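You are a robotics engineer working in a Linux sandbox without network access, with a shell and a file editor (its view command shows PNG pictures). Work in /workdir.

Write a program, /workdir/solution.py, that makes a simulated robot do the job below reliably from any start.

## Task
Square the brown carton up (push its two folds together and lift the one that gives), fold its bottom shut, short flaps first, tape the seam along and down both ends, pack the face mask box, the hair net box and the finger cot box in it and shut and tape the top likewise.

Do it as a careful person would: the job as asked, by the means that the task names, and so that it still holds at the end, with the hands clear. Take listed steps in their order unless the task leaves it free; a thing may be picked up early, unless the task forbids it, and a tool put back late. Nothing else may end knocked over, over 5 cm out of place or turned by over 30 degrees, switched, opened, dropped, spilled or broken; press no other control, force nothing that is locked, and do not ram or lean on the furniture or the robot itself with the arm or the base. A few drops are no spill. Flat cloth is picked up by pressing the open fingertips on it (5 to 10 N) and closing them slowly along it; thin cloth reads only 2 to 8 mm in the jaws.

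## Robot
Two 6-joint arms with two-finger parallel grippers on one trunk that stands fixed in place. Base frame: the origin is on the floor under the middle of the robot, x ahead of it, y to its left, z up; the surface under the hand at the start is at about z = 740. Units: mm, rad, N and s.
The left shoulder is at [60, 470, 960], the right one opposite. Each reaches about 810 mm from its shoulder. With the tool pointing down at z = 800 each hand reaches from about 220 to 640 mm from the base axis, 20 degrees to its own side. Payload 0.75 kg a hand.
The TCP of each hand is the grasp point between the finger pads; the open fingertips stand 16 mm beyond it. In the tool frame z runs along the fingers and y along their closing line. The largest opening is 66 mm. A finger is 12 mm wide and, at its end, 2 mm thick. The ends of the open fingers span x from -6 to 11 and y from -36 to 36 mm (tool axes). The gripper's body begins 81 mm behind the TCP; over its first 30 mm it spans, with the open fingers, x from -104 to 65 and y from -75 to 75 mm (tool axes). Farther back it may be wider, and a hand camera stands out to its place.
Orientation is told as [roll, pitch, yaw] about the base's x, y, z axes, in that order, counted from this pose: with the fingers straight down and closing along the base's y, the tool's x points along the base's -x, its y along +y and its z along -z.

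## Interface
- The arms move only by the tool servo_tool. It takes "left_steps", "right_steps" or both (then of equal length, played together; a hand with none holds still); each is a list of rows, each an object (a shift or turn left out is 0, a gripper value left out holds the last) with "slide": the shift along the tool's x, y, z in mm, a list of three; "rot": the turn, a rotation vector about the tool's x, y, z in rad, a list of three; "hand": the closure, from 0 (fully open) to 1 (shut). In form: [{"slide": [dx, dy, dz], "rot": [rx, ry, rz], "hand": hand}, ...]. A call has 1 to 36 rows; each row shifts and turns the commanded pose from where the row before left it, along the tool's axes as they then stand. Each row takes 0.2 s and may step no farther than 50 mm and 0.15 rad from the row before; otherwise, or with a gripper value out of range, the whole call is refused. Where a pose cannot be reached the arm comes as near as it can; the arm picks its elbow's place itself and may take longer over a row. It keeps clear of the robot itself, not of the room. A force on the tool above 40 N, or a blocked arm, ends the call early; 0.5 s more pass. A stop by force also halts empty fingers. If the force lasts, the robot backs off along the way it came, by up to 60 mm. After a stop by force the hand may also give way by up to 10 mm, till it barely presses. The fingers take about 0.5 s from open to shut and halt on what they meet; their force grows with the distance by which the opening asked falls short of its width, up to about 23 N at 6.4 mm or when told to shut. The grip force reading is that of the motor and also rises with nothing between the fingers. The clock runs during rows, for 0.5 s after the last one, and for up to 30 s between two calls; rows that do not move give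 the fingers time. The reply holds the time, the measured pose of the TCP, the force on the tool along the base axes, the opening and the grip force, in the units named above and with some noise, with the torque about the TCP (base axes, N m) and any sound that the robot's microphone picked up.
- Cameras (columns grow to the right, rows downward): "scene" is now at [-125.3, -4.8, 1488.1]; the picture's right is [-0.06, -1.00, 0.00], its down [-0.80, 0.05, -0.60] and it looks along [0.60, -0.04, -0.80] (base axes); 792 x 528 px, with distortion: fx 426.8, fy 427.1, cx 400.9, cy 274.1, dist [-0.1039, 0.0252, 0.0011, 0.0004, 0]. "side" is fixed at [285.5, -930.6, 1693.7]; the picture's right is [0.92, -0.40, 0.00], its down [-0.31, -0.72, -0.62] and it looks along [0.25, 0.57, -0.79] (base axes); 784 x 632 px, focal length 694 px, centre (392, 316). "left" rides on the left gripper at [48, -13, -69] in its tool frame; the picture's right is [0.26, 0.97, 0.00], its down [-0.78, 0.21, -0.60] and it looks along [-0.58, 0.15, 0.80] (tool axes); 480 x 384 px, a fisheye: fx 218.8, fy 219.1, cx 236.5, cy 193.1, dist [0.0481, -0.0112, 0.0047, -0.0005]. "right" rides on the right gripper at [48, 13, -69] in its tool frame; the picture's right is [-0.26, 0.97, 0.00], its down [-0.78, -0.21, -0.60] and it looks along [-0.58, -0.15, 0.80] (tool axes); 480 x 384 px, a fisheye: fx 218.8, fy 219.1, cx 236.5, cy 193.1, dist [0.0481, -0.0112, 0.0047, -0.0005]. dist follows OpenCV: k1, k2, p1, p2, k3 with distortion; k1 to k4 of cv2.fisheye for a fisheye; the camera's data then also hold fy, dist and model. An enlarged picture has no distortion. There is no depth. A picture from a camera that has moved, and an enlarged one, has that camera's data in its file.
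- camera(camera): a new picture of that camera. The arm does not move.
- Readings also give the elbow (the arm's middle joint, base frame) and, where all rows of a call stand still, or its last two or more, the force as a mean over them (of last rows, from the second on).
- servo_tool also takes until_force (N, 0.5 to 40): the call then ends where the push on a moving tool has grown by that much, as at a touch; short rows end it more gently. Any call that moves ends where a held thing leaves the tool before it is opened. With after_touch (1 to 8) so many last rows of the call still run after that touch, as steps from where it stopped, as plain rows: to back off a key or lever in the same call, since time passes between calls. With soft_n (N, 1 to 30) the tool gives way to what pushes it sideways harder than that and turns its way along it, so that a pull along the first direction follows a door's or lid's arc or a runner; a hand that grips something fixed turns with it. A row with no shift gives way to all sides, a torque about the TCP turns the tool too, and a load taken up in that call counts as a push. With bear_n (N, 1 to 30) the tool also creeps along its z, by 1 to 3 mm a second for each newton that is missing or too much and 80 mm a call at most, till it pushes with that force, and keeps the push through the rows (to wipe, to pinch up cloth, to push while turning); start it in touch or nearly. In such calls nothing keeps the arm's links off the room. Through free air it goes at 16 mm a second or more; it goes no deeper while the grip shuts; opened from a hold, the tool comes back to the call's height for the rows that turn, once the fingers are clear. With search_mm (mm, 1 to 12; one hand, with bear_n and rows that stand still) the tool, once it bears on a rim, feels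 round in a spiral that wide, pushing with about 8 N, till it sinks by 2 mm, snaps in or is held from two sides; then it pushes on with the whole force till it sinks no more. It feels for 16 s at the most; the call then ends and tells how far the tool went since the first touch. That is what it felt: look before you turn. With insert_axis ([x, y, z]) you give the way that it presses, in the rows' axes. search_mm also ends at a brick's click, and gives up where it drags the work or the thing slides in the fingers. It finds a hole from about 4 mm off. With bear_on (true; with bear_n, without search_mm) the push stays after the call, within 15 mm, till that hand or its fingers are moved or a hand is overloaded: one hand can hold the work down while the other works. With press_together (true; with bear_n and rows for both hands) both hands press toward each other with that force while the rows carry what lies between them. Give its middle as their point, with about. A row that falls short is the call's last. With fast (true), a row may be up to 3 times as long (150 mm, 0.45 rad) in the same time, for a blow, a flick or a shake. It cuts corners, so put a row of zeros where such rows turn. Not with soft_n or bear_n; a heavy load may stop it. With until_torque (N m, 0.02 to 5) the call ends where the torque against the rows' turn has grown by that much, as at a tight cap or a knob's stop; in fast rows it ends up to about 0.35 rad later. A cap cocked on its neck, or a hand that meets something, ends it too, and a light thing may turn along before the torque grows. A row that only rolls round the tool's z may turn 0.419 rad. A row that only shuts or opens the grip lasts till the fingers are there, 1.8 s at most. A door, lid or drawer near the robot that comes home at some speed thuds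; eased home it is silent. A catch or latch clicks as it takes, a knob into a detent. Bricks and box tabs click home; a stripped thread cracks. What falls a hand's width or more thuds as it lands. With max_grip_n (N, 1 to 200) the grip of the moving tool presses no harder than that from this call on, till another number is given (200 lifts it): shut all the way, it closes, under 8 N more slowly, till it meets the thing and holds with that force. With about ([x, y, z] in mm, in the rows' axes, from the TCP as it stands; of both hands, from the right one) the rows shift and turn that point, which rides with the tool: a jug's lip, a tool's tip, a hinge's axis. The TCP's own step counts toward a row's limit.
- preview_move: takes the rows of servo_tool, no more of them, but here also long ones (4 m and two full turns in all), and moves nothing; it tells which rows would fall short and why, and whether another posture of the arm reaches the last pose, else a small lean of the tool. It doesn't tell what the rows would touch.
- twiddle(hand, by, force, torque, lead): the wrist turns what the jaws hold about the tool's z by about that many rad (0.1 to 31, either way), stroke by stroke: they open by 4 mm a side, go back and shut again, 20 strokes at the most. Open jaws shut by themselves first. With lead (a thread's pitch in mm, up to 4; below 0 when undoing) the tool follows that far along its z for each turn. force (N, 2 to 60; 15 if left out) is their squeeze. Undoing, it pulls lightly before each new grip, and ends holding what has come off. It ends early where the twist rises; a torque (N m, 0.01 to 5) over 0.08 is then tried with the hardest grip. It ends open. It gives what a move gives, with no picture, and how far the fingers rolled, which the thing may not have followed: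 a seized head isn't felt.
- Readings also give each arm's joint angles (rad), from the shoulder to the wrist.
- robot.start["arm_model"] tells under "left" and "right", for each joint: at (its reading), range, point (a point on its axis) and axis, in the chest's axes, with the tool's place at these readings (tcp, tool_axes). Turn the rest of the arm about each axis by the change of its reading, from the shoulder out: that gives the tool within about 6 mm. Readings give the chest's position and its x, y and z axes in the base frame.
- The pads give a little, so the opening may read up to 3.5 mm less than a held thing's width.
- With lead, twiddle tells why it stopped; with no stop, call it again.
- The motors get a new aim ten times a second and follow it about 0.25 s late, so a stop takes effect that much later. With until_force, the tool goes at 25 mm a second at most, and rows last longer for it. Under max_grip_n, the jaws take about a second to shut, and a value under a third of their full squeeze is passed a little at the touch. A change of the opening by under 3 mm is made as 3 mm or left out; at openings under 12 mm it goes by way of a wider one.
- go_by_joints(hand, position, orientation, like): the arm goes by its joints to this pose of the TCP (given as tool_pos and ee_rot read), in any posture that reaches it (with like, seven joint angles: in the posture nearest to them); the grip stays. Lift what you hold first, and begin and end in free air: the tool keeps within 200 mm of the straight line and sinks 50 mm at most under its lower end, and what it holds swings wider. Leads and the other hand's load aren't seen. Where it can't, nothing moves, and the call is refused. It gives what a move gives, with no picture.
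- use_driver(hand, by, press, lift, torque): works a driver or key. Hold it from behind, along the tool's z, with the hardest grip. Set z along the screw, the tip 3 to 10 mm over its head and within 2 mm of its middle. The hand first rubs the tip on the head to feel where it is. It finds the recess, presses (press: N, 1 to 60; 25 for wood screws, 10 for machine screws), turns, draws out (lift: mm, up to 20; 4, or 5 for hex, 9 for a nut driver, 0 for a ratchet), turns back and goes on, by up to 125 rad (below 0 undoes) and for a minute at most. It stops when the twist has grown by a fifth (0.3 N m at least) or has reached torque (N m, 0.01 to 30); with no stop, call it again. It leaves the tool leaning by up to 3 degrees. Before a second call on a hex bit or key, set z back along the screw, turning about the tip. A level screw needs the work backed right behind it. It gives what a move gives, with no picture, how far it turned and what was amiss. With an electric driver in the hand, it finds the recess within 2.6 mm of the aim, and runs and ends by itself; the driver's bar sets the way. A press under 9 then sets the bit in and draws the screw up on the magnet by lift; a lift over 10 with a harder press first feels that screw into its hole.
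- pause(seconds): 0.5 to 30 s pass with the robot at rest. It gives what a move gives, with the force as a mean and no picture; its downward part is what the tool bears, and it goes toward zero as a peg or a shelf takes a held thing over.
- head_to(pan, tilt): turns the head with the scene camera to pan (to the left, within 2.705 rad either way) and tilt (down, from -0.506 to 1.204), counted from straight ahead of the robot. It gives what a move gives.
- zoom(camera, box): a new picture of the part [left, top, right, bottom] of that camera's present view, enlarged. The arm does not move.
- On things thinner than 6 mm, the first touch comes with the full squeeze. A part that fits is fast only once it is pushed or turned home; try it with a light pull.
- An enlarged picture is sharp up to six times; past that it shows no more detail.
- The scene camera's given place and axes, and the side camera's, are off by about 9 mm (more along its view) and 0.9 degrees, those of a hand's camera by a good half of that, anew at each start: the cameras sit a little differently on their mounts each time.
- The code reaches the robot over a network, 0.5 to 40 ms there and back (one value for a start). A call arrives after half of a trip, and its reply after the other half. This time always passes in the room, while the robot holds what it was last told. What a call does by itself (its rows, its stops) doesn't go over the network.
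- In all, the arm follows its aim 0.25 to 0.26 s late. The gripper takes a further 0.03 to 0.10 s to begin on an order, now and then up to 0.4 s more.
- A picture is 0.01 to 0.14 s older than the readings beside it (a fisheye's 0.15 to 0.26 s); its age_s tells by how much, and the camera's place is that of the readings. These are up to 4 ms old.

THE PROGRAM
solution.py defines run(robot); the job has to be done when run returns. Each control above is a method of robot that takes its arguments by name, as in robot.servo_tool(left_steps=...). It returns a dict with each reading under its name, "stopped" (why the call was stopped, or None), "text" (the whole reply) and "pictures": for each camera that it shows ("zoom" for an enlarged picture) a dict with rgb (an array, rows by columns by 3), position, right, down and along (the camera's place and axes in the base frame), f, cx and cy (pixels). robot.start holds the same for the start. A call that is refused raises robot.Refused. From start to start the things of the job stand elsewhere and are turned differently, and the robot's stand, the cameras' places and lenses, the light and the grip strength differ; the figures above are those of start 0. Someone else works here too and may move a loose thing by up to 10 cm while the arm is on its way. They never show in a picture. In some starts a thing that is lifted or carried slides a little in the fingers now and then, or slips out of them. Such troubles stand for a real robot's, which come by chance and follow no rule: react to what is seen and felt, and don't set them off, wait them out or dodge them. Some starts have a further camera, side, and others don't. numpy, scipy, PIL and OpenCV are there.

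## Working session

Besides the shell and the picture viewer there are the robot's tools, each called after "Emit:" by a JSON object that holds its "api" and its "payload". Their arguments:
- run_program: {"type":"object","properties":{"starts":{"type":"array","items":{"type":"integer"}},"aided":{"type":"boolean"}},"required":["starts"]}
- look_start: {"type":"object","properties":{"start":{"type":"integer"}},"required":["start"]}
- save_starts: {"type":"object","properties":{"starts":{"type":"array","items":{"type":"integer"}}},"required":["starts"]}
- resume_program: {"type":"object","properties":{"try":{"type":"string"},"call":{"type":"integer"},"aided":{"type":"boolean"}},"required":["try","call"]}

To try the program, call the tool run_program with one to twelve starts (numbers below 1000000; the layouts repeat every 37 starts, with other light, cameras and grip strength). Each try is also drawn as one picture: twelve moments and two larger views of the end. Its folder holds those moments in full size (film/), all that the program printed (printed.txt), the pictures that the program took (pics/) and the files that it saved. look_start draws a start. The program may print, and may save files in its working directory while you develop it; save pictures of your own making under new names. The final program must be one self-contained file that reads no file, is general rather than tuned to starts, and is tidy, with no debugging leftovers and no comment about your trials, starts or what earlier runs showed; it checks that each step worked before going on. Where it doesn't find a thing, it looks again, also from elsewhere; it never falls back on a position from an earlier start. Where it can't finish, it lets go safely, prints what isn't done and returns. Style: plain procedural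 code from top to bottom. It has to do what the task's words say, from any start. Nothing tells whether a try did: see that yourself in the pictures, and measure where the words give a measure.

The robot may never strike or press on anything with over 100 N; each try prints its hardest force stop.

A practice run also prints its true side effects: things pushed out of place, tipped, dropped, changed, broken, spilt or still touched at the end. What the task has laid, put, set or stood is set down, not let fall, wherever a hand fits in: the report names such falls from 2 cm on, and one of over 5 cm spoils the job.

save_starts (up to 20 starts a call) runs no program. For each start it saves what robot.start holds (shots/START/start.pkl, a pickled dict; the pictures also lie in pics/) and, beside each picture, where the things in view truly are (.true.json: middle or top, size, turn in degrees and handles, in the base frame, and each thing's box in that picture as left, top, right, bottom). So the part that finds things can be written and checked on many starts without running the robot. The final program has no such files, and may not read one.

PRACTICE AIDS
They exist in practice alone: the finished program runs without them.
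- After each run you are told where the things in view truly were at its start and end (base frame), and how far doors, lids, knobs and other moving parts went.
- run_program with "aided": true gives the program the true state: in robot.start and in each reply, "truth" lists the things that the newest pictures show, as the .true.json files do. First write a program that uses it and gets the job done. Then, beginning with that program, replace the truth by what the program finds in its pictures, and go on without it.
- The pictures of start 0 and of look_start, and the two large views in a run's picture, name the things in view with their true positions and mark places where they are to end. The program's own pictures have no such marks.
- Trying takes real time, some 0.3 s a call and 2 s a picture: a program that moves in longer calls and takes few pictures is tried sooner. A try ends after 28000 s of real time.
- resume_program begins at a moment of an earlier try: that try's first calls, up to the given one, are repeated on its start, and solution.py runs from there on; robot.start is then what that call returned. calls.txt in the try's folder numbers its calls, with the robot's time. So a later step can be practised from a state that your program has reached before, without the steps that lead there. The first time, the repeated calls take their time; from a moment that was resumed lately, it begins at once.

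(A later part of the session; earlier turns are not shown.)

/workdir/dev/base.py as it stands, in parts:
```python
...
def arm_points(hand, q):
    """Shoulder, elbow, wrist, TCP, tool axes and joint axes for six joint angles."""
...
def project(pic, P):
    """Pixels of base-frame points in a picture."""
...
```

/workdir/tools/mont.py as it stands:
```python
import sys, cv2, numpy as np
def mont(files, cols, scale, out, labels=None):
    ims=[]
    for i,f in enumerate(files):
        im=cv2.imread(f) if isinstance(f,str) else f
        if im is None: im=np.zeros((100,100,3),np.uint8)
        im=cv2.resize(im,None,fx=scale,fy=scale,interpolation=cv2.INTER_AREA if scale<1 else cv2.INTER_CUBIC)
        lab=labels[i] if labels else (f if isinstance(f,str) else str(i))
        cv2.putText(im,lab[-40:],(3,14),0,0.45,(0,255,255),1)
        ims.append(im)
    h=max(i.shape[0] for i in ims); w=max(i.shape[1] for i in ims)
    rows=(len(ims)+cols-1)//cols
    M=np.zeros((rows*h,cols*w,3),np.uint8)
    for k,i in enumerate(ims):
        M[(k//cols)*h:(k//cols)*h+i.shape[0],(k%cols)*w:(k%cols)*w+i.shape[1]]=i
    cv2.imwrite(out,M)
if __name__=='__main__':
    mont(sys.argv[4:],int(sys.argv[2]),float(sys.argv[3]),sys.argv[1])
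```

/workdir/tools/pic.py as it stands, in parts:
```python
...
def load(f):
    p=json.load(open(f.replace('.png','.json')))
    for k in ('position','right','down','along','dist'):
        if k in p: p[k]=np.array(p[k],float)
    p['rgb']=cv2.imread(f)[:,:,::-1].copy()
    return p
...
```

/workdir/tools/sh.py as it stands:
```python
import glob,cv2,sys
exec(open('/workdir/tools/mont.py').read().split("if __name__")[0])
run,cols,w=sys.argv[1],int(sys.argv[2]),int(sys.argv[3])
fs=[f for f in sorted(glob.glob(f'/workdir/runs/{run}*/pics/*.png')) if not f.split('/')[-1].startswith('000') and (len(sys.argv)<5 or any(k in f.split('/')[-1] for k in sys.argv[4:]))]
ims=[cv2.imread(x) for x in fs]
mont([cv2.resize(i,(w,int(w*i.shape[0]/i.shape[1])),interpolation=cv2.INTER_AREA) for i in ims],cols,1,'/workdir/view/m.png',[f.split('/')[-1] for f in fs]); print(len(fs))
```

Emit:
{"api": "run_program", "payload": {"starts": [4,17,1,25,3,35,10,33], "aided": true}}

```text
start 4: the program ran to its end; ended at 113 s after 58 calls; force stops 0; side effects: none; picture: runs/078_start4/film.png
truly, at the start (base frame, mm): brown carton middle [535.0, -202.0, 742.0], turned -88.0 degrees; face mask box middle [609.0, 122.0, 765.0], turned -93.0 degrees; brown carton inside top [490.0, -204.0, 828.0], turned -88.0 degrees; hair net box middle [521.0, 127.0, 763.0], turned -93.0 degrees; finger cot box middle [435.0, 132.0, 761.0], turned -93.0 degrees; brown carton front bottom flap middle [441.0, -205.0, 742.0], turned to 0.0 degrees (shut 90.0, open 0.0); brown carton left bottom flap middle [444.0, -170.0, 749.0], turned to 0.0 degrees (shut 90.0, open 0.0); brown carton back bottom flap middle [446.0, -375.0, 752.0], turned to 0.0 degrees (shut 90.0, open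 0.0); brown carton right bottom flap middle [451.0, -410.0, 745.0], turned to -0.0 degrees (shut 90.0, open 0.0); brown carton left wall middle [534.0, -167.0, 749.0], turned to 2.0 degrees (shut 90.0, open 0.0); brown carton back wall middle [540.0, -372.0, 752.0], turned to 178.0 degrees (shut 90.0, open 0.0); brown carton left top flap middle [624.0, -165.0, 749.0], turned to 0.0 degrees (shut 90.0, open 0.0); brown carton front top flap middle [629.0, -200.0, 742.0], turned to 0.0 degrees (shut 90.0, open 0.0); brown carton back top flap middle [633.0, -370.0, 752.0], turned to 0.0 degrees (shut 90.0, open 0.0); red tape gun middle [506.0, -617.0, 769.0], turned 26.0 degrees
truly, at the end (base frame, mm): brown carton middle [535.0, -202.0, 742.0], turned -88.0 degrees; face mask box middle [609.0, 122.0, 765.0], turned -93.0 degrees; brown carton inside top [490.0, -204.0, 828.0], turned -88.0 degrees; hair net box middle [521.0, 127.0, 763.0], turned -93.0 degrees; finger cot box middle [435.0, 132.0, 761.0], turned -93.0 degrees; red tape gun middle [506.0, -617.0, 769.0], turned 26.0 degrees; brown carton right bottom flap middle [451.0, -410.0, 745.0], turned to -0.0 degrees (shut 90.0, open 0.0); brown carton back bottom flap middle [446.0, -375.0, 752.0], turned to 0.0 degrees (shut 90.0, open 0.0); brown carton back wall middle [540.0, -372.0, 752.0], turned to 178.0 degrees (shut 90.0, open 0.0)
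truly, parts that move: brown carton front bottom flap turns from 90 (shut) to 0 (open) degrees: 0 at the start, 0 to 0 on the way, 0 at the end; brown carton left bottom flap turns from 90 (shut) to 0 (open) degrees: 0 at the start, 0 to 0 on the way, 0 at the end; brown carton back bottom flap turns from 90 (shut) to 0 (open) degrees: 0 at the start, 0 to 0 on the way, 0 at the end; brown carton right bottom flap turns from 90 (shut) to 0 (open) degrees: -0 at the start, -0 to -0 on the way, -0 at the end; brown carton left wall turns from 90 (shut) to 0 (open) degrees: 2 at the start, 2 to 2 on the way, 2 at the end; brown carton back wall turns from 90 (shut) to 0 (open) degrees: 178 at the start, 178 to 178 on the way, 178 at the end; brown carton left top flap turns from 90 (shut) to 0 (open) degrees: 0 at the start, 0 to 0 on the way, 0 at the end; brown carton front top flap turns from 90 (shut) to 0 (open) degrees: 0 at the start, 0 to 0 on the way, 0 at the end
left 259
right 1054

start 17: the program ran to its end; ended at 103 s after 49 calls; force stops 0; side effects: none; picture: runs/078_start17/film.png
truly, at the start (base frame, mm): brown carton middle [389.0, -265.0, 742.0], turned -75.0 degrees; face mask box middle [463.0, -45.0, 765.0], turned -177.0 degrees; brown carton inside top [346.0, -277.0, 828.0], turned -75.0 degrees; hair net box middle [458.0, 43.0, 763.0], turned -177.0 degrees; finger cot box middle [453.0, 129.0, 761.0], turned -177.0 degrees; order tray middle [458.0, 43.0, 745.0], turned -177.0 degrees; brown carton front bottom flap middle [298.0, -290.0, 742.0], turned to 0.0 degrees (shut 90.0, open 0.0); brown carton back bottom flap middle [343.0, -454.0, 752.0], turned to 0.0 degrees (shut 90.0, open 0.0); brown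 carton left bottom flap middle [293.0, -255.0, 749.0], turned to 0.0 degrees (shut 90.0, open 0.0); brown carton back wall middle [434.0, -429.0, 752.0], turned to 178.0 degrees (shut 90.0, open 0.0); brown carton left wall middle [379.0, -231.0, 749.0], turned to 2.0 degrees (shut 90.0, open 0.0); brown carton front top flap middle [479.0, -240.0, 742.0], turned to 0.0 degrees (shut 90.0, open 0.0); brown carton back top flap middle [524.0, -404.0, 752.0], turned to 0.0 degrees (shut 90.0, open 0.0); brown carton left top flap middle [466.0, -207.0, 749.0], turned to 0.0 degrees (shut 90.0, open 0.0); red tape gun middle [418.0, -667.0, 769.0], turned 20.0 degrees
truly, at the end (base frame, mm): brown carton middle [389.0, -265.0, 742.0], turned -75.0 degrees; face mask box middle [463.0, -45.0, 765.0], turned -177.0 degrees; brown carton inside top [346.0, -277.0, 828.0], turned -75.0 degrees; hair net box middle [458.0, 43.0, 763.0], turned -177.0 degrees; finger cot box middle [453.0, 129.0, 761.0], turned -177.0 degrees; brown carton back bottom flap middle [343.0, -454.0, 752.0], turned to 0.0 degrees (shut 90.0, open 0.0); brown carton right bottom flap middle [356.0, -486.0, 745.0], turned to -0.0 degrees (shut 90.0, open 0.0); brown carton front bottom flap middle [298.0, -290.0, 742.0], turned to 0.0 degrees (shut 90.0, open 0.0); brown carton left bottom flap middle [293.0, -255.0, 749.0], turned to 0.0 degrees (shut 90.0, open 0.0); brown carton back wall middle [434.0, -429.0, 752.0], turned to 178.0 degrees (shut 90.0, open 0.0); brown carton right wall middle [443.0, -463.0, 745.0], turned to 2.0 degrees (shut 90.0, open 0.0); brown carton left wall middle [379.0, -231.0, 749.0], turned to 2.0 degrees (shut 90.0, open 0.0); red tape gun middle [418.0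, -667.0, 769.0], turned 20.0 degrees
truly, parts that move: brown carton front bottom flap turns from 90 (shut) to 0 (open) degrees: 0 at the start, 0 to 0 on the way, 0 at the end; brown carton back bottom flap turns from 90 (shut) to 0 (open) degrees: 0 at the start, 0 to 0 on the way, 0 at the end; brown carton left bottom flap turns from 90 (shut) to 0 (open) degrees: 0 at the start, 0 to 0 on the way, 0 at the end; brown carton back wall turns from 90 (shut) to 0 (open) degrees: 178 at the start, 178 to 178 on the way, 178 at the end; brown carton left wall turns from 90 (shut) to 0 (open) degrees: 2 at the start, 2 to 2 on the way, 2 at the end; brown carton front top flap turns from 90 (shut) to 0 (open) degrees: 0 at the start, 0 to 0 on the way, 0 at the end; brown carton back top flap turns from 90 (shut) to 0 (open) degrees: 0 at the start, 0 to 0 on the way, 0 at the end; brown carton left top flap turns from 90 (shut) to 0 (open) degrees: 0 at the start, 0 to 0 on the way, 0 at the end
left 275
right 1365
REACH 49 right (row 10: the arm would meet the robot's body; short by 2.0 mm and 0.07
FAILED a move was stopped: an arm fell short

start 1: the program ran to its end; ended at 117 s after 57 calls; force stops 0; side effects: none; picture: runs/078_start1/film.png
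truly, at the start (base frame, mm): brown carton middle [382.0, -240.0, 742.0], turned -41.0 degrees; face mask box middle [482.0, 40.0, 765.0], turned -126.0 degrees; brown carton inside top [352.0, -273.0, 828.0], turned -41.0 degrees; hair net box middle [411.0, 92.0, 763.0], turned -126.0 degrees; finger cot box middle [342.0, 143.0, 761.0], turned -126.0 degrees; brown carton front bottom flap middle [320.0, -310.0, 742.0], turned to 0.0 degrees (shut 90.0, open 0.0); brown carton left bottom flap middle [296.0, -284.0, 749.0], turned to 0.0 degrees (shut 90.0, open 0.0); brown carton left wall middle [355.0, -216.0, 749.0], turned to 2.0 degrees (shut 90.0, open 0.0); brown carton back bottom flap middle [448.0, -422.0, 752.0], turned to 0.0 degrees (shut 90.0, open 0.0); order tray middle [411.0, 92.0, 745.0], turned -126.0 degrees; brown carton back wall middle [510.0, -352.0, 752.0], turned to 178.0 degrees (shut 90.0, open 0.0); brown carton right bottom flap middle [477.0, -442.0, 745.0], turned to -0.0 degrees (shut 90.0, open 0.0); brown carton left top flap middle [415.0, -149.0, 749.0], turned to 0.0 degrees (shut 90.0, open 0.0); brown carton front top flap middle [444.0, -169.0, 742.0], turned to 0.0 degrees (shut 90.0, open 0.0); brown carton back top flap middle [571.0, -281.0, 752.0], turned to 0.0 degrees (shut 90.0, open 0.0); red tape gun middle [376.0, -584.0, 769.0], turned -19.0 degrees
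truly, at the end (base frame, mm): brown carton middle [382.0, -240.0, 742.0], turned -41.0 degrees; face mask box middle [482.0, 40.0, 765.0], turned -126.0 degrees; brown carton inside top [352.0, -273.0, 828.0], turned -41.0 degrees; hair net box middle [411.0, 92.0, 763.0], turned -126.0 degrees; finger cot box middle [342.0, 143.0, 761.0], turned -126.0 degrees; red tape gun middle [376.0, -584.0, 769.0], turned -19.0 degrees; brown carton back bottom flap middle [448.0, -422.0, 752.0], turned to 0.0 degrees (shut 90.0, open 0.0); brown carton right bottom flap middle [477.0, -442.0, 745.0], turned to -0.0 degrees (shut 90.0, open 0.0); brown carton front bottom flap middle [320.0, -310.0, 742.0], turned to 0.0 degrees (shut 90.0, open 0.0); brown carton back wall middle [510.0, -352.0, 752.0], turned to 178.0 degrees (shut 90.0, open 0.0); brown carton left bottom flap middle [296.0, -284.0, 749.0], turned to 0.0 degrees (shut 90.0, open 0.0)
truly, parts that move: brown carton front bottom flap turns from 90 (shut) to 0 (open) degrees: 0 at the start, 0 to 0 on the way, 0 at the end; brown carton left bottom flap turns from 90 (shut) to 0 (open) degrees: 0 at the start, 0 to 0 on the way, 0 at the end; brown carton left wall turns from 90 (shut) to 0 (open) degrees: 2 at the start, 2 to 2 on the way, 2 at the end; brown carton back bottom flap turns from 90 (shut) to 0 (open) degrees: 0 at the start, 0 to 0 on the way, 0 at the end; brown carton back wall turns from 90 (shut) to 0 (open) degrees: 178 at the start, 178 to 178 on the way, 178 at the end; brown carton right bottom flap turns from 90 (shut) to 0 (open) degrees: -0 at the start, -0 to -0 on the way, -0 at the end; brown carton left top flap turns from 90 (shut) to 0 (open) degrees: 0 at the start, 0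 to 0 on the way, 0 at the end; brown carton front top flap turns from 90 (shut) to 0 (open) degrees: 0 at the start, 0 to 0 on the way, 0 at the end
left 333
right 1230

start 25: the program crashed; ended at 9 s after 6 calls; force stops 0; side effects: none; picture: runs/078_start25/film.png
truly, at the start (base frame, mm): face mask box middle [268.0, 247.0, 765.0], turned 99.0 degrees; brown carton inside top [335.0, -130.0, 828.0], turned 10.0 degrees; hair net box middle [354.0, 261.0, 763.0], turned 99.0 degrees; finger cot box middle [439.0, 276.0, 761.0], turned 99.0 degrees; order tray middle [354.0, 261.0, 745.0], turned 99.0 degrees; brown carton left wall middle [293.0, -92.0, 749.0], turned to 2.0 degrees (shut 90.0, open 0.0); brown carton left top flap middle [278.0, -3.0, 749.0], turned to 0.0 degrees (shut 90.0, open 0.0); brown carton left bottom flap middle [308.0, -180.0, 749.0], turned to 0.0 degrees (shut 90.0, open 0.0); brown carton front top flap middle [312.0, 7.0, 742.0], turned to 0.0 degrees (shut 90.0, open 0.0); brown carton front bottom flap middle [343.0, -178.0, 742.0], turned to 0.0 degrees (shut 90.0, open 0.0); brown carton back top flap middle [479.0, 35.0, 752.0], turned to 0.0 degrees (shut 90.0, open 0.0); brown carton back wall middle [495.0, -57.0, 752.0], turned to 178.0 degrees (shut 90.0, open 0.0); brown carton back bottom flap middle [511.0, -150.0, 752.0], turned to 0.0 degrees (shut 90.0, open 0.0); brown carton right bottom flap middle [545.0, -140.0, 745.0], turned to -0.0 degrees (shut 90.0, open 0.0)
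truly, at the end (base frame, mm): brown carton middle [327.0, -86.0, 742.0], turned 10.0 degrees; face mask box middle [268.0, 247.0, 765.0], turned 99.0 degrees; brown carton inside top [335.0, -130.0, 828.0], turned 10.0 degrees; hair net box middle [354.0, 261.0, 763.0], turned 99.0 degrees; finger cot box middle [439.0, 276.0, 761.0], turned 99.0 degrees; red tape gun middle [335.0, -468.0, 769.0], turned 11.0 degrees
truly, parts that move: brown carton left wall turns from 90 (shut) to 0 (open) degrees: 2 at the start, 2 to 2 on the way, 2 at the end; brown carton left top flap turns from 90 (shut) to 0 (open) degrees: 0 at the start, 0 to 0 on the way, 0 at the end; brown carton left bottom flap turns from 90 (shut) to 0 (open) degrees: 0 at the start, 0 to 0 on the way, 0 at the end; brown carton front top flap turns from 90 (shut) to 0 (open) degrees: 0 at the start, 0 to 0 on the way, 0 at the end; brown carton front bottom flap turns from 90 (shut) to 0 (open) degrees: 0 at the start, 0 to 0 on the way, 0 at the end; brown carton back top flap turns from 90 (shut) to 0 (open) degrees: 0 at the start, 0 to 0 on the way, 0 at the end; brown carton back wall turns from 90 (shut) to 0 (open) degrees: 178 at the start, 178 to 178 on the way, 178 at the end; brown carton back bottom flap turns from 90 (shut) to 0 (open) degrees: 0 at the start, 0 to 0 on the way, 0 at the end
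Traceback (most recent call last):
  File "solution.py", line 558, in run
    test(robot)
    ~~~~^^^^^^^
  File "solution.py", line 655, in test
    c = true_carton()[0] * vec(1, 1, 0) + Z * TABLE
        ~~~~~~~~~~~^^
  File "solution.py", line 569, in true_carton
    shear = next(t[n]['now'] if n != 'back wall' else 180 - t[n]['now'] for n in ('left wall', 'right wall', 'back wall') if n in t)
StopIteration

start 3: the program ran to its end; ended at 82 s after 47 calls; force stops 0; side effects: none; picture: runs/078_start3/film.png
truly, at the start (base frame, mm): brown carton middle [261.0, -124.0, 742.0], turned -85.0 degrees; face mask box middle [300.0, 184.0, 765.0], turned 109.0 degrees; brown carton inside top [216.0, -128.0, 828.0], turned -85.0 degrees; hair net box middle [384.0, 213.0, 763.0], turned 109.0 degrees; finger cot box middle [465.0, 241.0, 761.0], turned 109.0 degrees; brown carton left top flap middle [347.0, -82.0, 749.0], turned to 0.0 degrees (shut 90.0, open 0.0); brown carton front top flap middle [354.0, -117.0, 742.0], turned to 0.0 degrees (shut 90.0, open 0.0); brown carton left wall middle [258.0, -89.0, 749.0], turned to 2.0 degrees (shut 90.0, open 0.0); brown carton back top flap middle [368.0, -286.0, 752.0], turned to 0.0 degrees (shut 90.0, open 0.0); brown carton back wall middle [274.0, -294.0, 752.0], turned to 178.0 degrees (shut 90.0, open 0.0); brown carton left bottom flap middle [168.0, -97.0, 749.0], turned to 0.0 degrees (shut 90.0, open 0.0); brown carton front bottom flap middle [167.0, -132.0, 742.0], turned to 0.0 degrees (shut 90.0, open 0.0); brown carton back bottom flap middle [180.0, -301.0, 752.0], turned to 0.0 degrees (shut 90.0, open 0.0); order tray middle [384.0, 213.0, 745.0], turned 109.0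 degrees; red tape gun middle [320.0, -487.0, 769.0], turned 25.0 degrees
truly, at the end (base frame, mm): brown carton middle [261.0, -124.0, 742.0], turned -85.0 degrees; face mask box middle [300.0, 184.0, 765.0], turned 109.0 degrees; brown carton inside top [216.0, -128.0, 828.0], turned -85.0 degrees; hair net box middle [384.0, 213.0, 763.0], turned 109.0 degrees; finger cot box middle [465.0, 241.0, 761.0], turned 109.0 degrees; brown carton back bottom flap middle [180.0, -301.0, 752.0], turned to 0.0 degrees (shut 90.0, open 0.0); red tape gun middle [320.0, -487.0, 769.0], turned 25.0 degrees; brown carton right wall middle [277.0, -329.0, 745.0], turned to 2.0 degrees (shut 90.0, open 0.0); brown carton back wall middle [274.0, -294.0, 752.0], turned to 178.0 degrees (shut 90.0, open 0.0); brown carton back top flap middle [368.0, -286.0, 752.0], turned to 0.0 degrees (shut 90.0, open 0.0); brown carton front bottom flap middle [167.0, -132.0, 742.0], turned to 0.0 degrees (shut 90.0, open 0.0); brown carton left bottom flap middle [168.0, -97.0, 749.0], turned to 0.0 degrees (shut 90.0, open 0.0)
truly, parts that move: brown carton left top flap turns from 90 (shut) to 0 (open) degrees: 0 at the start, 0 to 0 on the way, 0 at the end; brown carton front top flap turns from 90 (shut) to 0 (open) degrees: 0 at the start, 0 to 0 on the way, 0 at the end; brown carton left wall turns from 90 (shut) to 0 (open) degrees: 2 at the start, 2 to 2 on the way, 2 at the end; brown carton back top flap turns from 90 (shut) to 0 (open) degrees: 0 at the start, 0 to 0 on the way, 0 at the end; brown carton back wall turns from 90 (shut) to 0 (open) degrees: 178 at the start, 178 to 178 on the way, 178 at the end; brown carton left bottom flap turns from 90 (shut) to 0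 (open) degrees: 0 at the start, 0 to 0 on the way, 0 at the end; brown carton front bottom flap turns from 90 (shut) to 0 (open) degrees: 0 at the start, 0 to 0 on the way, 0 at the end; brown carton back bottom flap turns from 90 (shut) to 0 (open) degrees: 0 at the start, 0 to 0 on the way, 0 at the end
solution.py:580: UserWarning: Optimal rotation is not uniquely or poorly defined for the given sets of vectors.
  R = Rotation.align_vectors(B - B.mean(0), A - A.mean(0))[0].as_matrix()
left 560
right 1089
REACH 47 right (row 4: the arm would meet the robot's body; short by 10.0 mm and 0.01
FAILED a move was stopped: an arm fell short

start 35: the program crashed; ended at 9 s after 6 calls; force stops 0; side effects: none; picture: runs/078_start35/film.png
truly, at the start (base frame, mm): brown carton middle [331.0, -70.0, 742.0], turned -72.0 degrees; face mask box middle [287.0, 335.0, 765.0], turned 1.0 degrees; brown carton inside top [288.0, -83.0, 828.0], turned -72.0 degrees; hair net box middle [288.0, 247.0, 763.0], turned 1.0 degrees; finger cot box middle [289.0, 161.0, 761.0], turned 1.0 degrees; order tray middle [288.0, 247.0, 745.0], turned 1.0 degrees; brown carton left bottom flap middle [234.0, -63.0, 749.0], turned to 0.0 degrees (shut 90.0, open 0.0); brown carton left wall middle [320.0, -36.0, 749.0], turned to 2.0 degrees (shut 90.0, open 0.0); brown carton front bottom flap middle [241.0, -98.0, 742.0], turned to 0.0 degrees (shut 90.0, open 0.0); brown carton left top flap middle [406.0, -9.0, 749.0], turned to 0.0 degrees (shut 90.0, open 0.0); brown carton front top flap middle [420.0, -41.0, 742.0], turned to 0.0 degrees (shut 90.0, open 0.0); brown carton back bottom flap middle [293.0, -260.0, 752.0], turned to 0.0 degrees (shut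 90.0, open 0.0); brown carton back wall middle [382.0, -232.0, 752.0], turned to 178.0 degrees (shut 90.0, open 0.0); brown carton back top flap middle [472.0, -203.0, 752.0], turned to 0.0 degrees (shut 90.0, open 0.0)
truly, at the end (base frame, mm): brown carton middle [331.0, -70.0, 742.0], turned -72.0 degrees; face mask box middle [287.0, 335.0, 765.0], turned 1.0 degrees; brown carton inside top [288.0, -83.0, 828.0], turned -72.0 degrees; hair net box middle [288.0, 247.0, 763.0], turned 1.0 degrees; finger cot box middle [289.0, 161.0, 761.0], turned 1.0 degrees; red tape gun middle [380.0, -426.0, 769.0], turned -12.0 degrees; brown carton right bottom flap middle [307.0, -292.0, 745.0], turned to -0.0 degrees (shut 90.0, open 0.0); brown carton back bottom flap middle [293.0, -260.0, 752.0], turned to 0.0 degrees (shut 90.0, open 0.0); brown carton right wall middle [393.0, -265.0, 745.0], turned to 2.0 degrees (shut 90.0, open 0.0)
truly, parts that move: brown carton left bottom flap turns from 90 (shut) to 0 (open) degrees: 0 at the start, 0 to 0 on the way, 0 at the end; brown carton left wall turns from 90 (shut) to 0 (open) degrees: 2 at the start, 2 to 2 on the way, 2 at the end; brown carton front bottom flap turns from 90 (shut) to 0 (open) degrees: 0 at the start, 0 to 0 on the way, 0 at the end; brown carton left top flap turns from 90 (shut) to 0 (open) degrees: 0 at the start, 0 to 0 on the way, 0 at the end; brown carton front top flap turns from 90 (shut) to 0 (open) degrees: 0 at the start, 0 to 0 on the way, 0 at the end; brown carton back bottom flap turns from 90 (shut) to 0 (open) degrees: 0 at the start, 0 to 0 on the way, 0 at the end; brown carton back wall turns from 90 (shut) to 0 (open) degrees: 178 at the start, 178 to 178 on the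 way, 178 at the end; brown carton back top flap turns from 90 (shut) to 0 (open) degrees: 0 at the start, 0 to 0 on the way, 0 at the end
Traceback (most recent call last):
  File "solution.py", line 558, in run
    test(robot)
    ~~~~^^^^^^^
  File "solution.py", line 655, in test
    c = true_carton()[0] * vec(1, 1, 0) + Z * TABLE
        ~~~~~~~~~~~^^
  File "solution.py", line 569, in true_carton
    shear = next(t[n]['now'] if n != 'back wall' else 180 - t[n]['now'] for n in ('left wall', 'right wall', 'back wall') if n in t)
StopIteration

start 10: the program ran to its end; ended at 105 s after 57 calls; force stops 0; side effects: none; picture: runs/078_start10/film.png
truly, at the start (base frame, mm): brown carton middle [424.0, -278.0, 742.0], turned -39.0 degrees; face mask box middle [378.0, 15.0, 765.0], turned 95.0 degrees; brown carton inside top [396.0, -313.0, 828.0], turned -39.0 degrees; hair net box middle [465.0, 22.0, 763.0], turned 95.0 degrees; finger cot box middle [551.0, 29.0, 761.0], turned 95.0 degrees; brown carton back bottom flap middle [496.0, -459.0, 752.0], turned to 0.0 degrees (shut 90.0, open 0.0); brown carton front bottom flap middle [364.0, -351.0, 742.0], turned to 0.0 degrees (shut 90.0, open 0.0); brown carton left bottom flap middle [340.0, -326.0, 749.0], turned to 0.0 degrees (shut 90.0, open 0.0); brown carton back wall middle [555.0, -386.0, 752.0], turned to 178.0 degrees (shut 90.0, open 0.0); red tape gun middle [448.0, -650.0, 769.0], turned 9.0 degrees; brown carton left wall middle [397.0, -256.0, 749.0], turned to 2.0 degrees (shut 90.0, open 0.0); brown carton back top flap middle [615.0, -314.0, 752.0], turned to 0.0 degrees (shut 90.0, open 0.0); brown carton front top flap middle [483.0, -206.0, 742.0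], turned to 0.0 degrees (shut 90.0, open 0.0); brown carton left top flap middle [454.0, -187.0, 749.0], turned to 0.0 degrees (shut 90.0, open 0.0)
truly, at the end (base frame, mm): brown carton middle [424.0, -278.0, 742.0], turned -39.0 degrees; face mask box middle [378.0, 15.0, 765.0], turned 95.0 degrees; brown carton inside top [396.0, -313.0, 828.0], turned -39.0 degrees; hair net box middle [465.0, 22.0, 763.0], turned 95.0 degrees; finger cot box middle [551.0, 29.0, 761.0], turned 95.0 degrees; red tape gun middle [448.0, -650.0, 769.0], turned 9.0 degrees; brown carton back bottom flap middle [496.0, -459.0, 752.0], turned to 0.0 degrees (shut 90.0, open 0.0); brown carton front bottom flap middle [364.0, -351.0, 742.0], turned to 0.0 degrees (shut 90.0, open 0.0); brown carton left bottom flap middle [340.0, -326.0, 749.0], turned to 0.0 degrees (shut 90.0, open 0.0); brown carton back wall middle [555.0, -386.0, 752.0], turned to 178.0 degrees (shut 90.0, open 0.0); brown carton left wall middle [397.0, -256.0, 749.0], turned to 2.0 degrees (shut 90.0, open 0.0)
truly, parts that move: brown carton back bottom flap turns from 90 (shut) to 0 (open) degrees: 0 at the start, 0 to 0 on the way, 0 at the end; brown carton front bottom flap turns from 90 (shut) to 0 (open) degrees: 0 at the start, 0 to 0 on the way, 0 at the end; brown carton left bottom flap turns from 90 (shut) to 0 (open) degrees: 0 at the start, 0 to 0 on the way, 0 at the end; brown carton back wall turns from 90 (shut) to 0 (open) degrees: 178 at the start, 178 to 178 on the way, 178 at the end; brown carton left wall turns from 90 (shut) to 0 (open) degrees: 2 at the start, 2 to 2 on the way, 2 at the end; brown carton back top flap turns from 90 (shut) to 0 (open) degrees: 0 at the start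, 0 to 0 on the way, 0 at the end; brown carton front top flap turns from 90 (shut) to 0 (open) degrees: 0 at the start, 0 to 0 on the way, 0 at the end; brown carton left top flap turns from 90 (shut) to 0 (open) degrees: 0 at the start, 0 to 0 on the way, 0 at the end
left 243
right 1219

start 33: the program ran to its end; ended at 119 s after 57 calls; force stops 0; side effects: none; picture: runs/078_start33/film.png
truly, at the start (base frame, mm): face mask box middle [591.0, 75.0, 765.0], turned -90.0 degrees; brown carton inside top [458.0, -185.0, 828.0], turned -90.0 degrees; hair net box middle [503.0, 75.0, 763.0], turned -90.0 degrees; finger cot box middle [417.0, 75.0, 761.0], turned -90.0 degrees; brown carton back bottom flap middle [409.0, -355.0, 752.0], turned to 0.0 degrees (shut 90.0, open 0.0); brown carton front bottom flap middle [409.0, -185.0, 742.0], turned to 0.0 degrees (shut 90.0, open 0.0); brown carton left bottom flap middle [413.0, -150.0, 749.0], turned to 0.0 degrees (shut 90.0, open 0.0); brown carton back wall middle [503.0, -355.0, 752.0], turned to 178.0 degrees (shut 90.0, open 0.0); brown carton left wall middle [503.0, -150.0, 749.0], turned to 2.0 degrees (shut 90.0, open 0.0); brown carton back top flap middle [597.0, -355.0, 752.0], turned to 0.0 degrees (shut 90.0, open 0.0); brown carton front top flap middle [597.0, -185.0, 742.0], turned to 0.0 degrees (shut 90.0, open 0.0); brown carton left top flap middle [593.0, -150.0, 749.0], turned to 0.0 degrees (shut 90.0, open 0.0); order tray middle [503.0, 75.0, 745.0], turned -90.0 degrees; red tape gun middle [523.0, -600.0, 769.0], turned 0.0 degrees
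truly, at the end (base frame, mm): brown carton middle [503.0, -185.0, 742.0], turned -90.0 degrees; face mask box middle [591.0, 75.0, 765.0], turned -90.0 degrees; brown carton inside top [458.0, -185.0, 828.0], turned -90.0 degrees; hair net box middle [503.0, 75.0, 763.0], turned -90.0 degrees; finger cot box middle [417.0, 75.0, 761.0], turned -90.0 degrees; red tape gun middle [523.0, -600.0, 769.0], turned 0.0 degrees; brown carton right bottom flap middle [413.0, -390.0, 745.0], turned to -0.0 degrees (shut 90.0, open 0.0); brown carton back bottom flap middle [409.0, -355.0, 752.0], turned to 0.0 degrees (shut 90.0, open 0.0); brown carton back wall middle [503.0, -355.0, 752.0], turned to 178.0 degrees (shut 90.0, open 0.0)
truly, parts that move: brown carton back bottom flap turns from 90 (shut) to 0 (open) degrees: 0 at the start, 0 to 0 on the way, 0 at the end; brown carton front bottom flap turns from 90 (shut) to 0 (open) degrees: 0 at the start, 0 to 0 on the way, 0 at the end; brown carton left bottom flap turns from 90 (shut) to 0 (open) degrees: 0 at the start, 0 to 0 on the way, 0 at the end; brown carton back wall turns from 90 (shut) to 0 (open) degrees: 178 at the start, 178 to 178 on the way, 178 at the end; brown carton left wall turns from 90 (shut) to 0 (open) degrees: 2 at the start, 2 to 2 on the way, 2 at the end; brown carton back top flap turns from 90 (shut) to 0 (open) degrees: 0 at the start, 0 to 0 on the way, 0 at the end; brown carton front top flap turns from 90 (shut) to 0 (open) degrees: 0 at the start, 0 to 0 on the way, 0 at the end; brown carton left top flap turns from 90 (shut) to 0 (open) degrees: 0 at the start, 0 to 0 on the way, 0 at the end
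solution.py:580: UserWarning: Optimal rotation is not uniquely or poorly defined for the given sets of vectors.
  R = Rotation.align_vectors(B - B.mean(0), A - A.mean(0))[0].as_matrix()
left 316
right 1090
```

```bash
cd /workdir; ls runs | tail -8
```

```text
078_start1
078_start10
078_start17
078_start25
078_start3
078_start33
078_start35
078_start4
```

```bash
cd /workdir; python3 - <<'E'
import pickle,numpy as np
exec(open('/workdir/dev/base.py').read())
np.set_printoptions(suppress=True,linewidth=200)
for r,n in (('17',49),('3',47)):
    L=pickle.load(open(f'runs/078_start{r}/log.pkl','rb'))
    for l in L[-3:]:
        s=pickle.loads(l[2])
        if 'right_tool_pos' in l[0]:
            q=np.delete(l[0]['right_joint angles'],2)
            print(s['n'],q.round(2),s['q']['right'].round(2),[v.round() for v in arm_points('right',q)[1:4]])
            print([x[:400] for x in l[0]['text'].split('\n') if 'reach' in x])
D=pickle.load(open('runs/078_start1/data.pkl','rb'))
for k in ('table','carton','tray','gun'):
    print(k,D[k]['rgb'].shape,{a:b for a,b in D[k].items() if a!='rgb'})
p=D['wrist'][0][4]; print(p['rgb'].shape,{a:b for a,b in p.items() if a!='rgb'})
p=D['wrist'][0][5]; print(p['rgb'].shape,{a:b for a,b in p.items() if a!='rgb'})
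E
ls runs/078_start17/pics | head -30 | tr '\n' ' '; python3 tools/mont.py view/m.png 4 0.55 $(for s in 1 17 10; do ls runs/078_start$s/pics/*zoom.png | head -4; done)
```

```text
48 [ 0.57 -0.57  2.47 -0.04  1.73  0.66] [ 2.07 -1.27  2.64 -0.92  1.99 -0.87] [array([ -35., -531., 1244.]), array([ 204., -378., 1147.]), array([ 129., -435.,  971.])]
[]
49 [ 1.02 -0.79  2.52 -0.31  1.81  0.17] [ 2.07 -1.27  2.64 -0.92  1.99 -0.87] [array([ -30., -616., 1213.]), array([ 125., -364., 1165.]), array([ 137., -460.,  990.])]
["right hand out of reach, approached as far as the arm can: row 10 (row 10: the arm would meet the robot's body; short by 2.0 mm and 0.07 rad)"]
45 [-1.34 -1.07  2.63  0.55  2.01  1.98] [-1.33 -1.07  2.63  0.56  2.    1.98] [array([   5., -241., 1156.]), array([  75., -533., 1161.]), array([ 149., -431., 1005.])]
[]
47 [-1.6  -0.97  2.63  0.42  2.    1.7 ] [-2.87 -0.55  2.61 -0.22  2.02  0.4 ] [array([  65., -257., 1179.]), array([  58., -556., 1153.]), array([ 134., -459.,  995.])]
["right hand out of reach, approached as far as the arm can: row 4 (row 4: the arm would meet the robot's body; short by 10.0 mm and 0.017 rad)"]
table (524, 792, 3) {'position': array([-124.8,  -13.9, 1489.9]), 'right': array([-0.167, -0.986,  0.   ]), 'down': array([-0.7736,  0.131 , -0.62  ]), 'along': array([ 0.6113, -0.1035, -0.7846]), 'f': 488.5, 'cx': 346.3, 'cy': 234.9, 'age_s': 0.054}
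carton (524, 792, 3) {'position': array([-124.8,  -13.9, 1489.9]), 'right': array([-0.1669, -0.986 ,  0.    ]), 'down': array([-0.7736,  0.131 , -0.62  ]), 'along': array([ 0.6113, -0.1035, -0.7846]), 'f': 972.7, 'cx': 156.2, 'cy': 252.6, 'age_s': 0.027}
tray (524, 792, 3) {'position': array([-124.8,  -13.9, 1489.9]), 'right': array([-0.1669, -0.986 ,  0.    ]), 'down': array([-0.7736,  0.131 , -0.62  ]), 'along': array([ 0.6113, -0.1035, -0.7846]), 'f': 1268.4, 'cx': 683.6, 'cy': 170.9, 'age_s': 0.034}
gun (524, 792, 3) {'position': array([-124.8,  -13.9, 1489.9]), 'right': array([-0.1669, -0.986 ,  0.    ]), 'down': array([-0.7736,  0.131 , -0.62  ]), 'along': array([ 0.6113, -0.1035, -0.7846]), 'f': 1290.8, 'cx': -313.0, 'cy': 255.6, 'age_s': 0.03}
(480, 480, 3) {'position': array([ 336.5,   92.5, 1012.5]), 'right': array([0.9689, 0.2473, 0.0131]), 'down': array([ 0.04  , -0.208 ,  0.9773]), 'along': array([ 0.2444, -0.9464, -0.2113]), 'f': 111.9, 'cx': 239.8, 'cy': 239.8, 'age_s': 0.189}
(384, 480, 3) {'position': array([ 336.5,   92.5, 1012.5]), 'right': array([0.9689, 0.2473, 0.0131]), 'down': array([ 0.0399, -0.208 ,  0.9773]), 'along': array([ 0.2444, -0.9464, -0.2113]), 'f': 218.8, 'cx': 236.5, 'cy': 193.1, 'fy': 219.1, 'dist': array([ 0.0481, -0.0112,  0.0047, -0.0005]), 'model': 'fisheye', 'age_s': 0.185}
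000_left.json 000_left.png 000_right.json 000_right.png 000_scene.json 000_scene.png 000_side.json 000_side.png 007_scene.json 007_scene.png 008_zoom.json 008_zoom.png 009_zoom.json 009_zoom.png 010_zoom.json 010_zoom.png 011_zoom.json 011_zoom.png 014_zoom.json 014_zoom.png 015_left.json 015_left.png 017_zoom.json 017_zoom.png 020_zoom.json 020_zoom.png 023_zoom.json 023_zoom.png 027_zoom.json 027_zoom.png 
```

View /workdir/view/m.png

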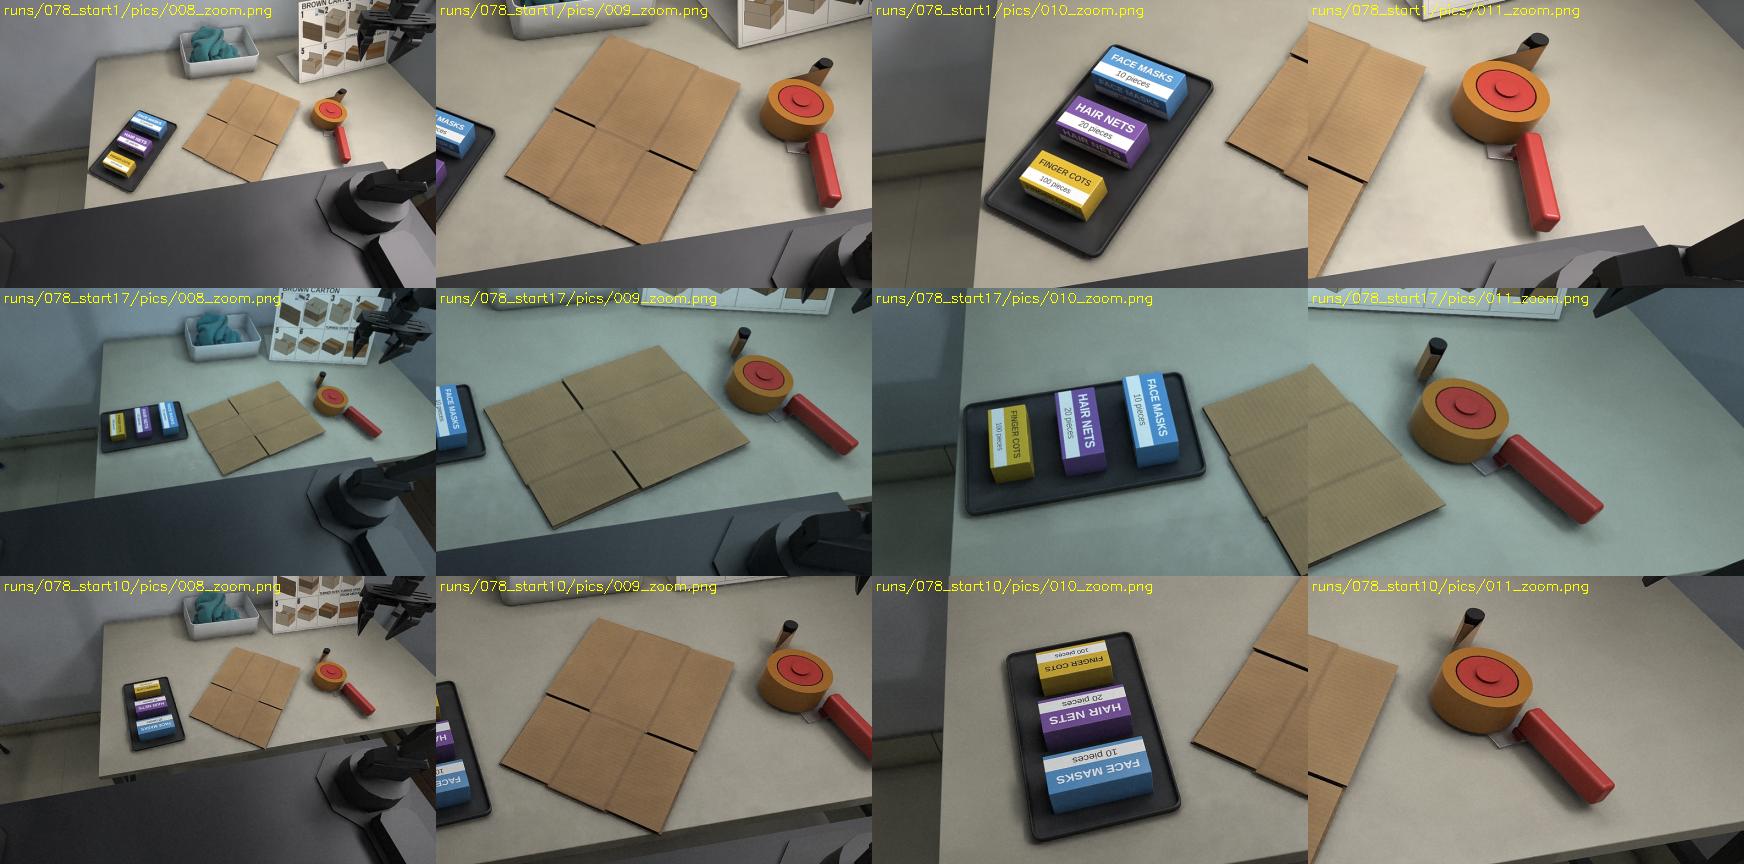

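```bash
cd /workdir && cat > tools/chroma.py <<'E'
import pickle,glob,json
exec(open('/workdir/tools/pic.py').read())
np.set_printoptions(suppress=True,linewidth=200,precision=2)
rows=[]
def samp(pic,P):
    u=project(pic,P).round().astype(int); ok=(u[:,0]>=0)&(u[:,0]<792)&(u[:,1]>=0)&(u[:,1]<528)
    return pic['rgb'][u[ok,1],u[ok,0]].astype(float)
for i in range(37):
    pic=pickle.load(open(f'shots/{i}/start.pkl','rb'))['pictures']['scene']
    for k in ('position','right','down','along'): pic[k]=np.array(pic[k])
    G=np.array([(x,y,740) for x in range(340,680,8) for y in range(-750,150,8)],float)
    s=samp(pic,G); w=np.median(s[s[:,2]>=np.percentile(s[:,2],70)],0)
    rgb=cv2.GaussianBlur(pic['rgb'].astype(np.float32),(0,0),.7)/w+0.05
    L=np.log(rgb); U=L[...,0]-L[...,1]; V=L[...,1]-L[...,2]
    G=np.array([(x,y,760) for x in range(220,680,3) for y in range(-750,400,3)],float)
    u=project(pic,G).round().astype(int); ok=(u[:,0]>=0)&(u[:,0]<792)&(u[:,1]>=0)&(u[:,1]<528); u=u[ok]
    a,b,l=U[u[:,1],u[:,0]],V[u[:,1],u[:,0]],rgb.max(-1)[u[:,1],u[:,0]]
    def m(k): return np.r_[np.median(a[k]),np.median(b[k]),np.median(l[k])] if k.sum()>20 else np.full(3,np.nan)
    r=np.r_[m((a+b>.25)&(a+b<.8)&(b>.1)&(l>.6)),m((a>.7)&(b<.3)&(l>.5)),m((a>.25)&(a<.7)&(b>.55)&(l>.5)),m((a<.25)&(b>.55)&(l>.6)),m((a<-.3)&(l>.6)),m((a>.1)&(b<-.3)&(l>.5))]
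    rows.append(np.r_[w,r])
rows=np.array(rows)
for k,n in enumerate('white card red roll yellow blue purple'.split()):
    print(n,np.nanmin(rows[:,3*k:3*k+3],0),np.nanmedian(rows[:,3*k:3*k+3],0),np.nanmax(rows[:,3*k:3*k+3],0))
E
python3 tools/chroma.py; python3 tools/sh.py 077 4 440 scene
```

```text
white [121. 124. 115.] [154. 150. 136.] [198. 191. 173.]
card [0.16 0.19 0.91] [0.17 0.21 0.98] [0.19 0.23 1.02]
red [ 0.85 -0.01  1.  ] [0.88 0.   1.05] [0.92 0.03 1.12]
roll [0.36 0.58 0.99] [0.38 0.61 1.03] [0.4  0.62 1.09]
yellow [0.13 0.73 0.85] [0.14 0.8  0.96] [0.15 0.9  1.1 ]
blue [-0.46 -0.4   0.85] [-0.41 -0.36  1.08] [-0.37 -0.31  1.21]
purple [ 0.17 -0.6   0.78] [ 0.2  -0.53  0.89] [ 0.24 -0.49  1.  ]
7
```

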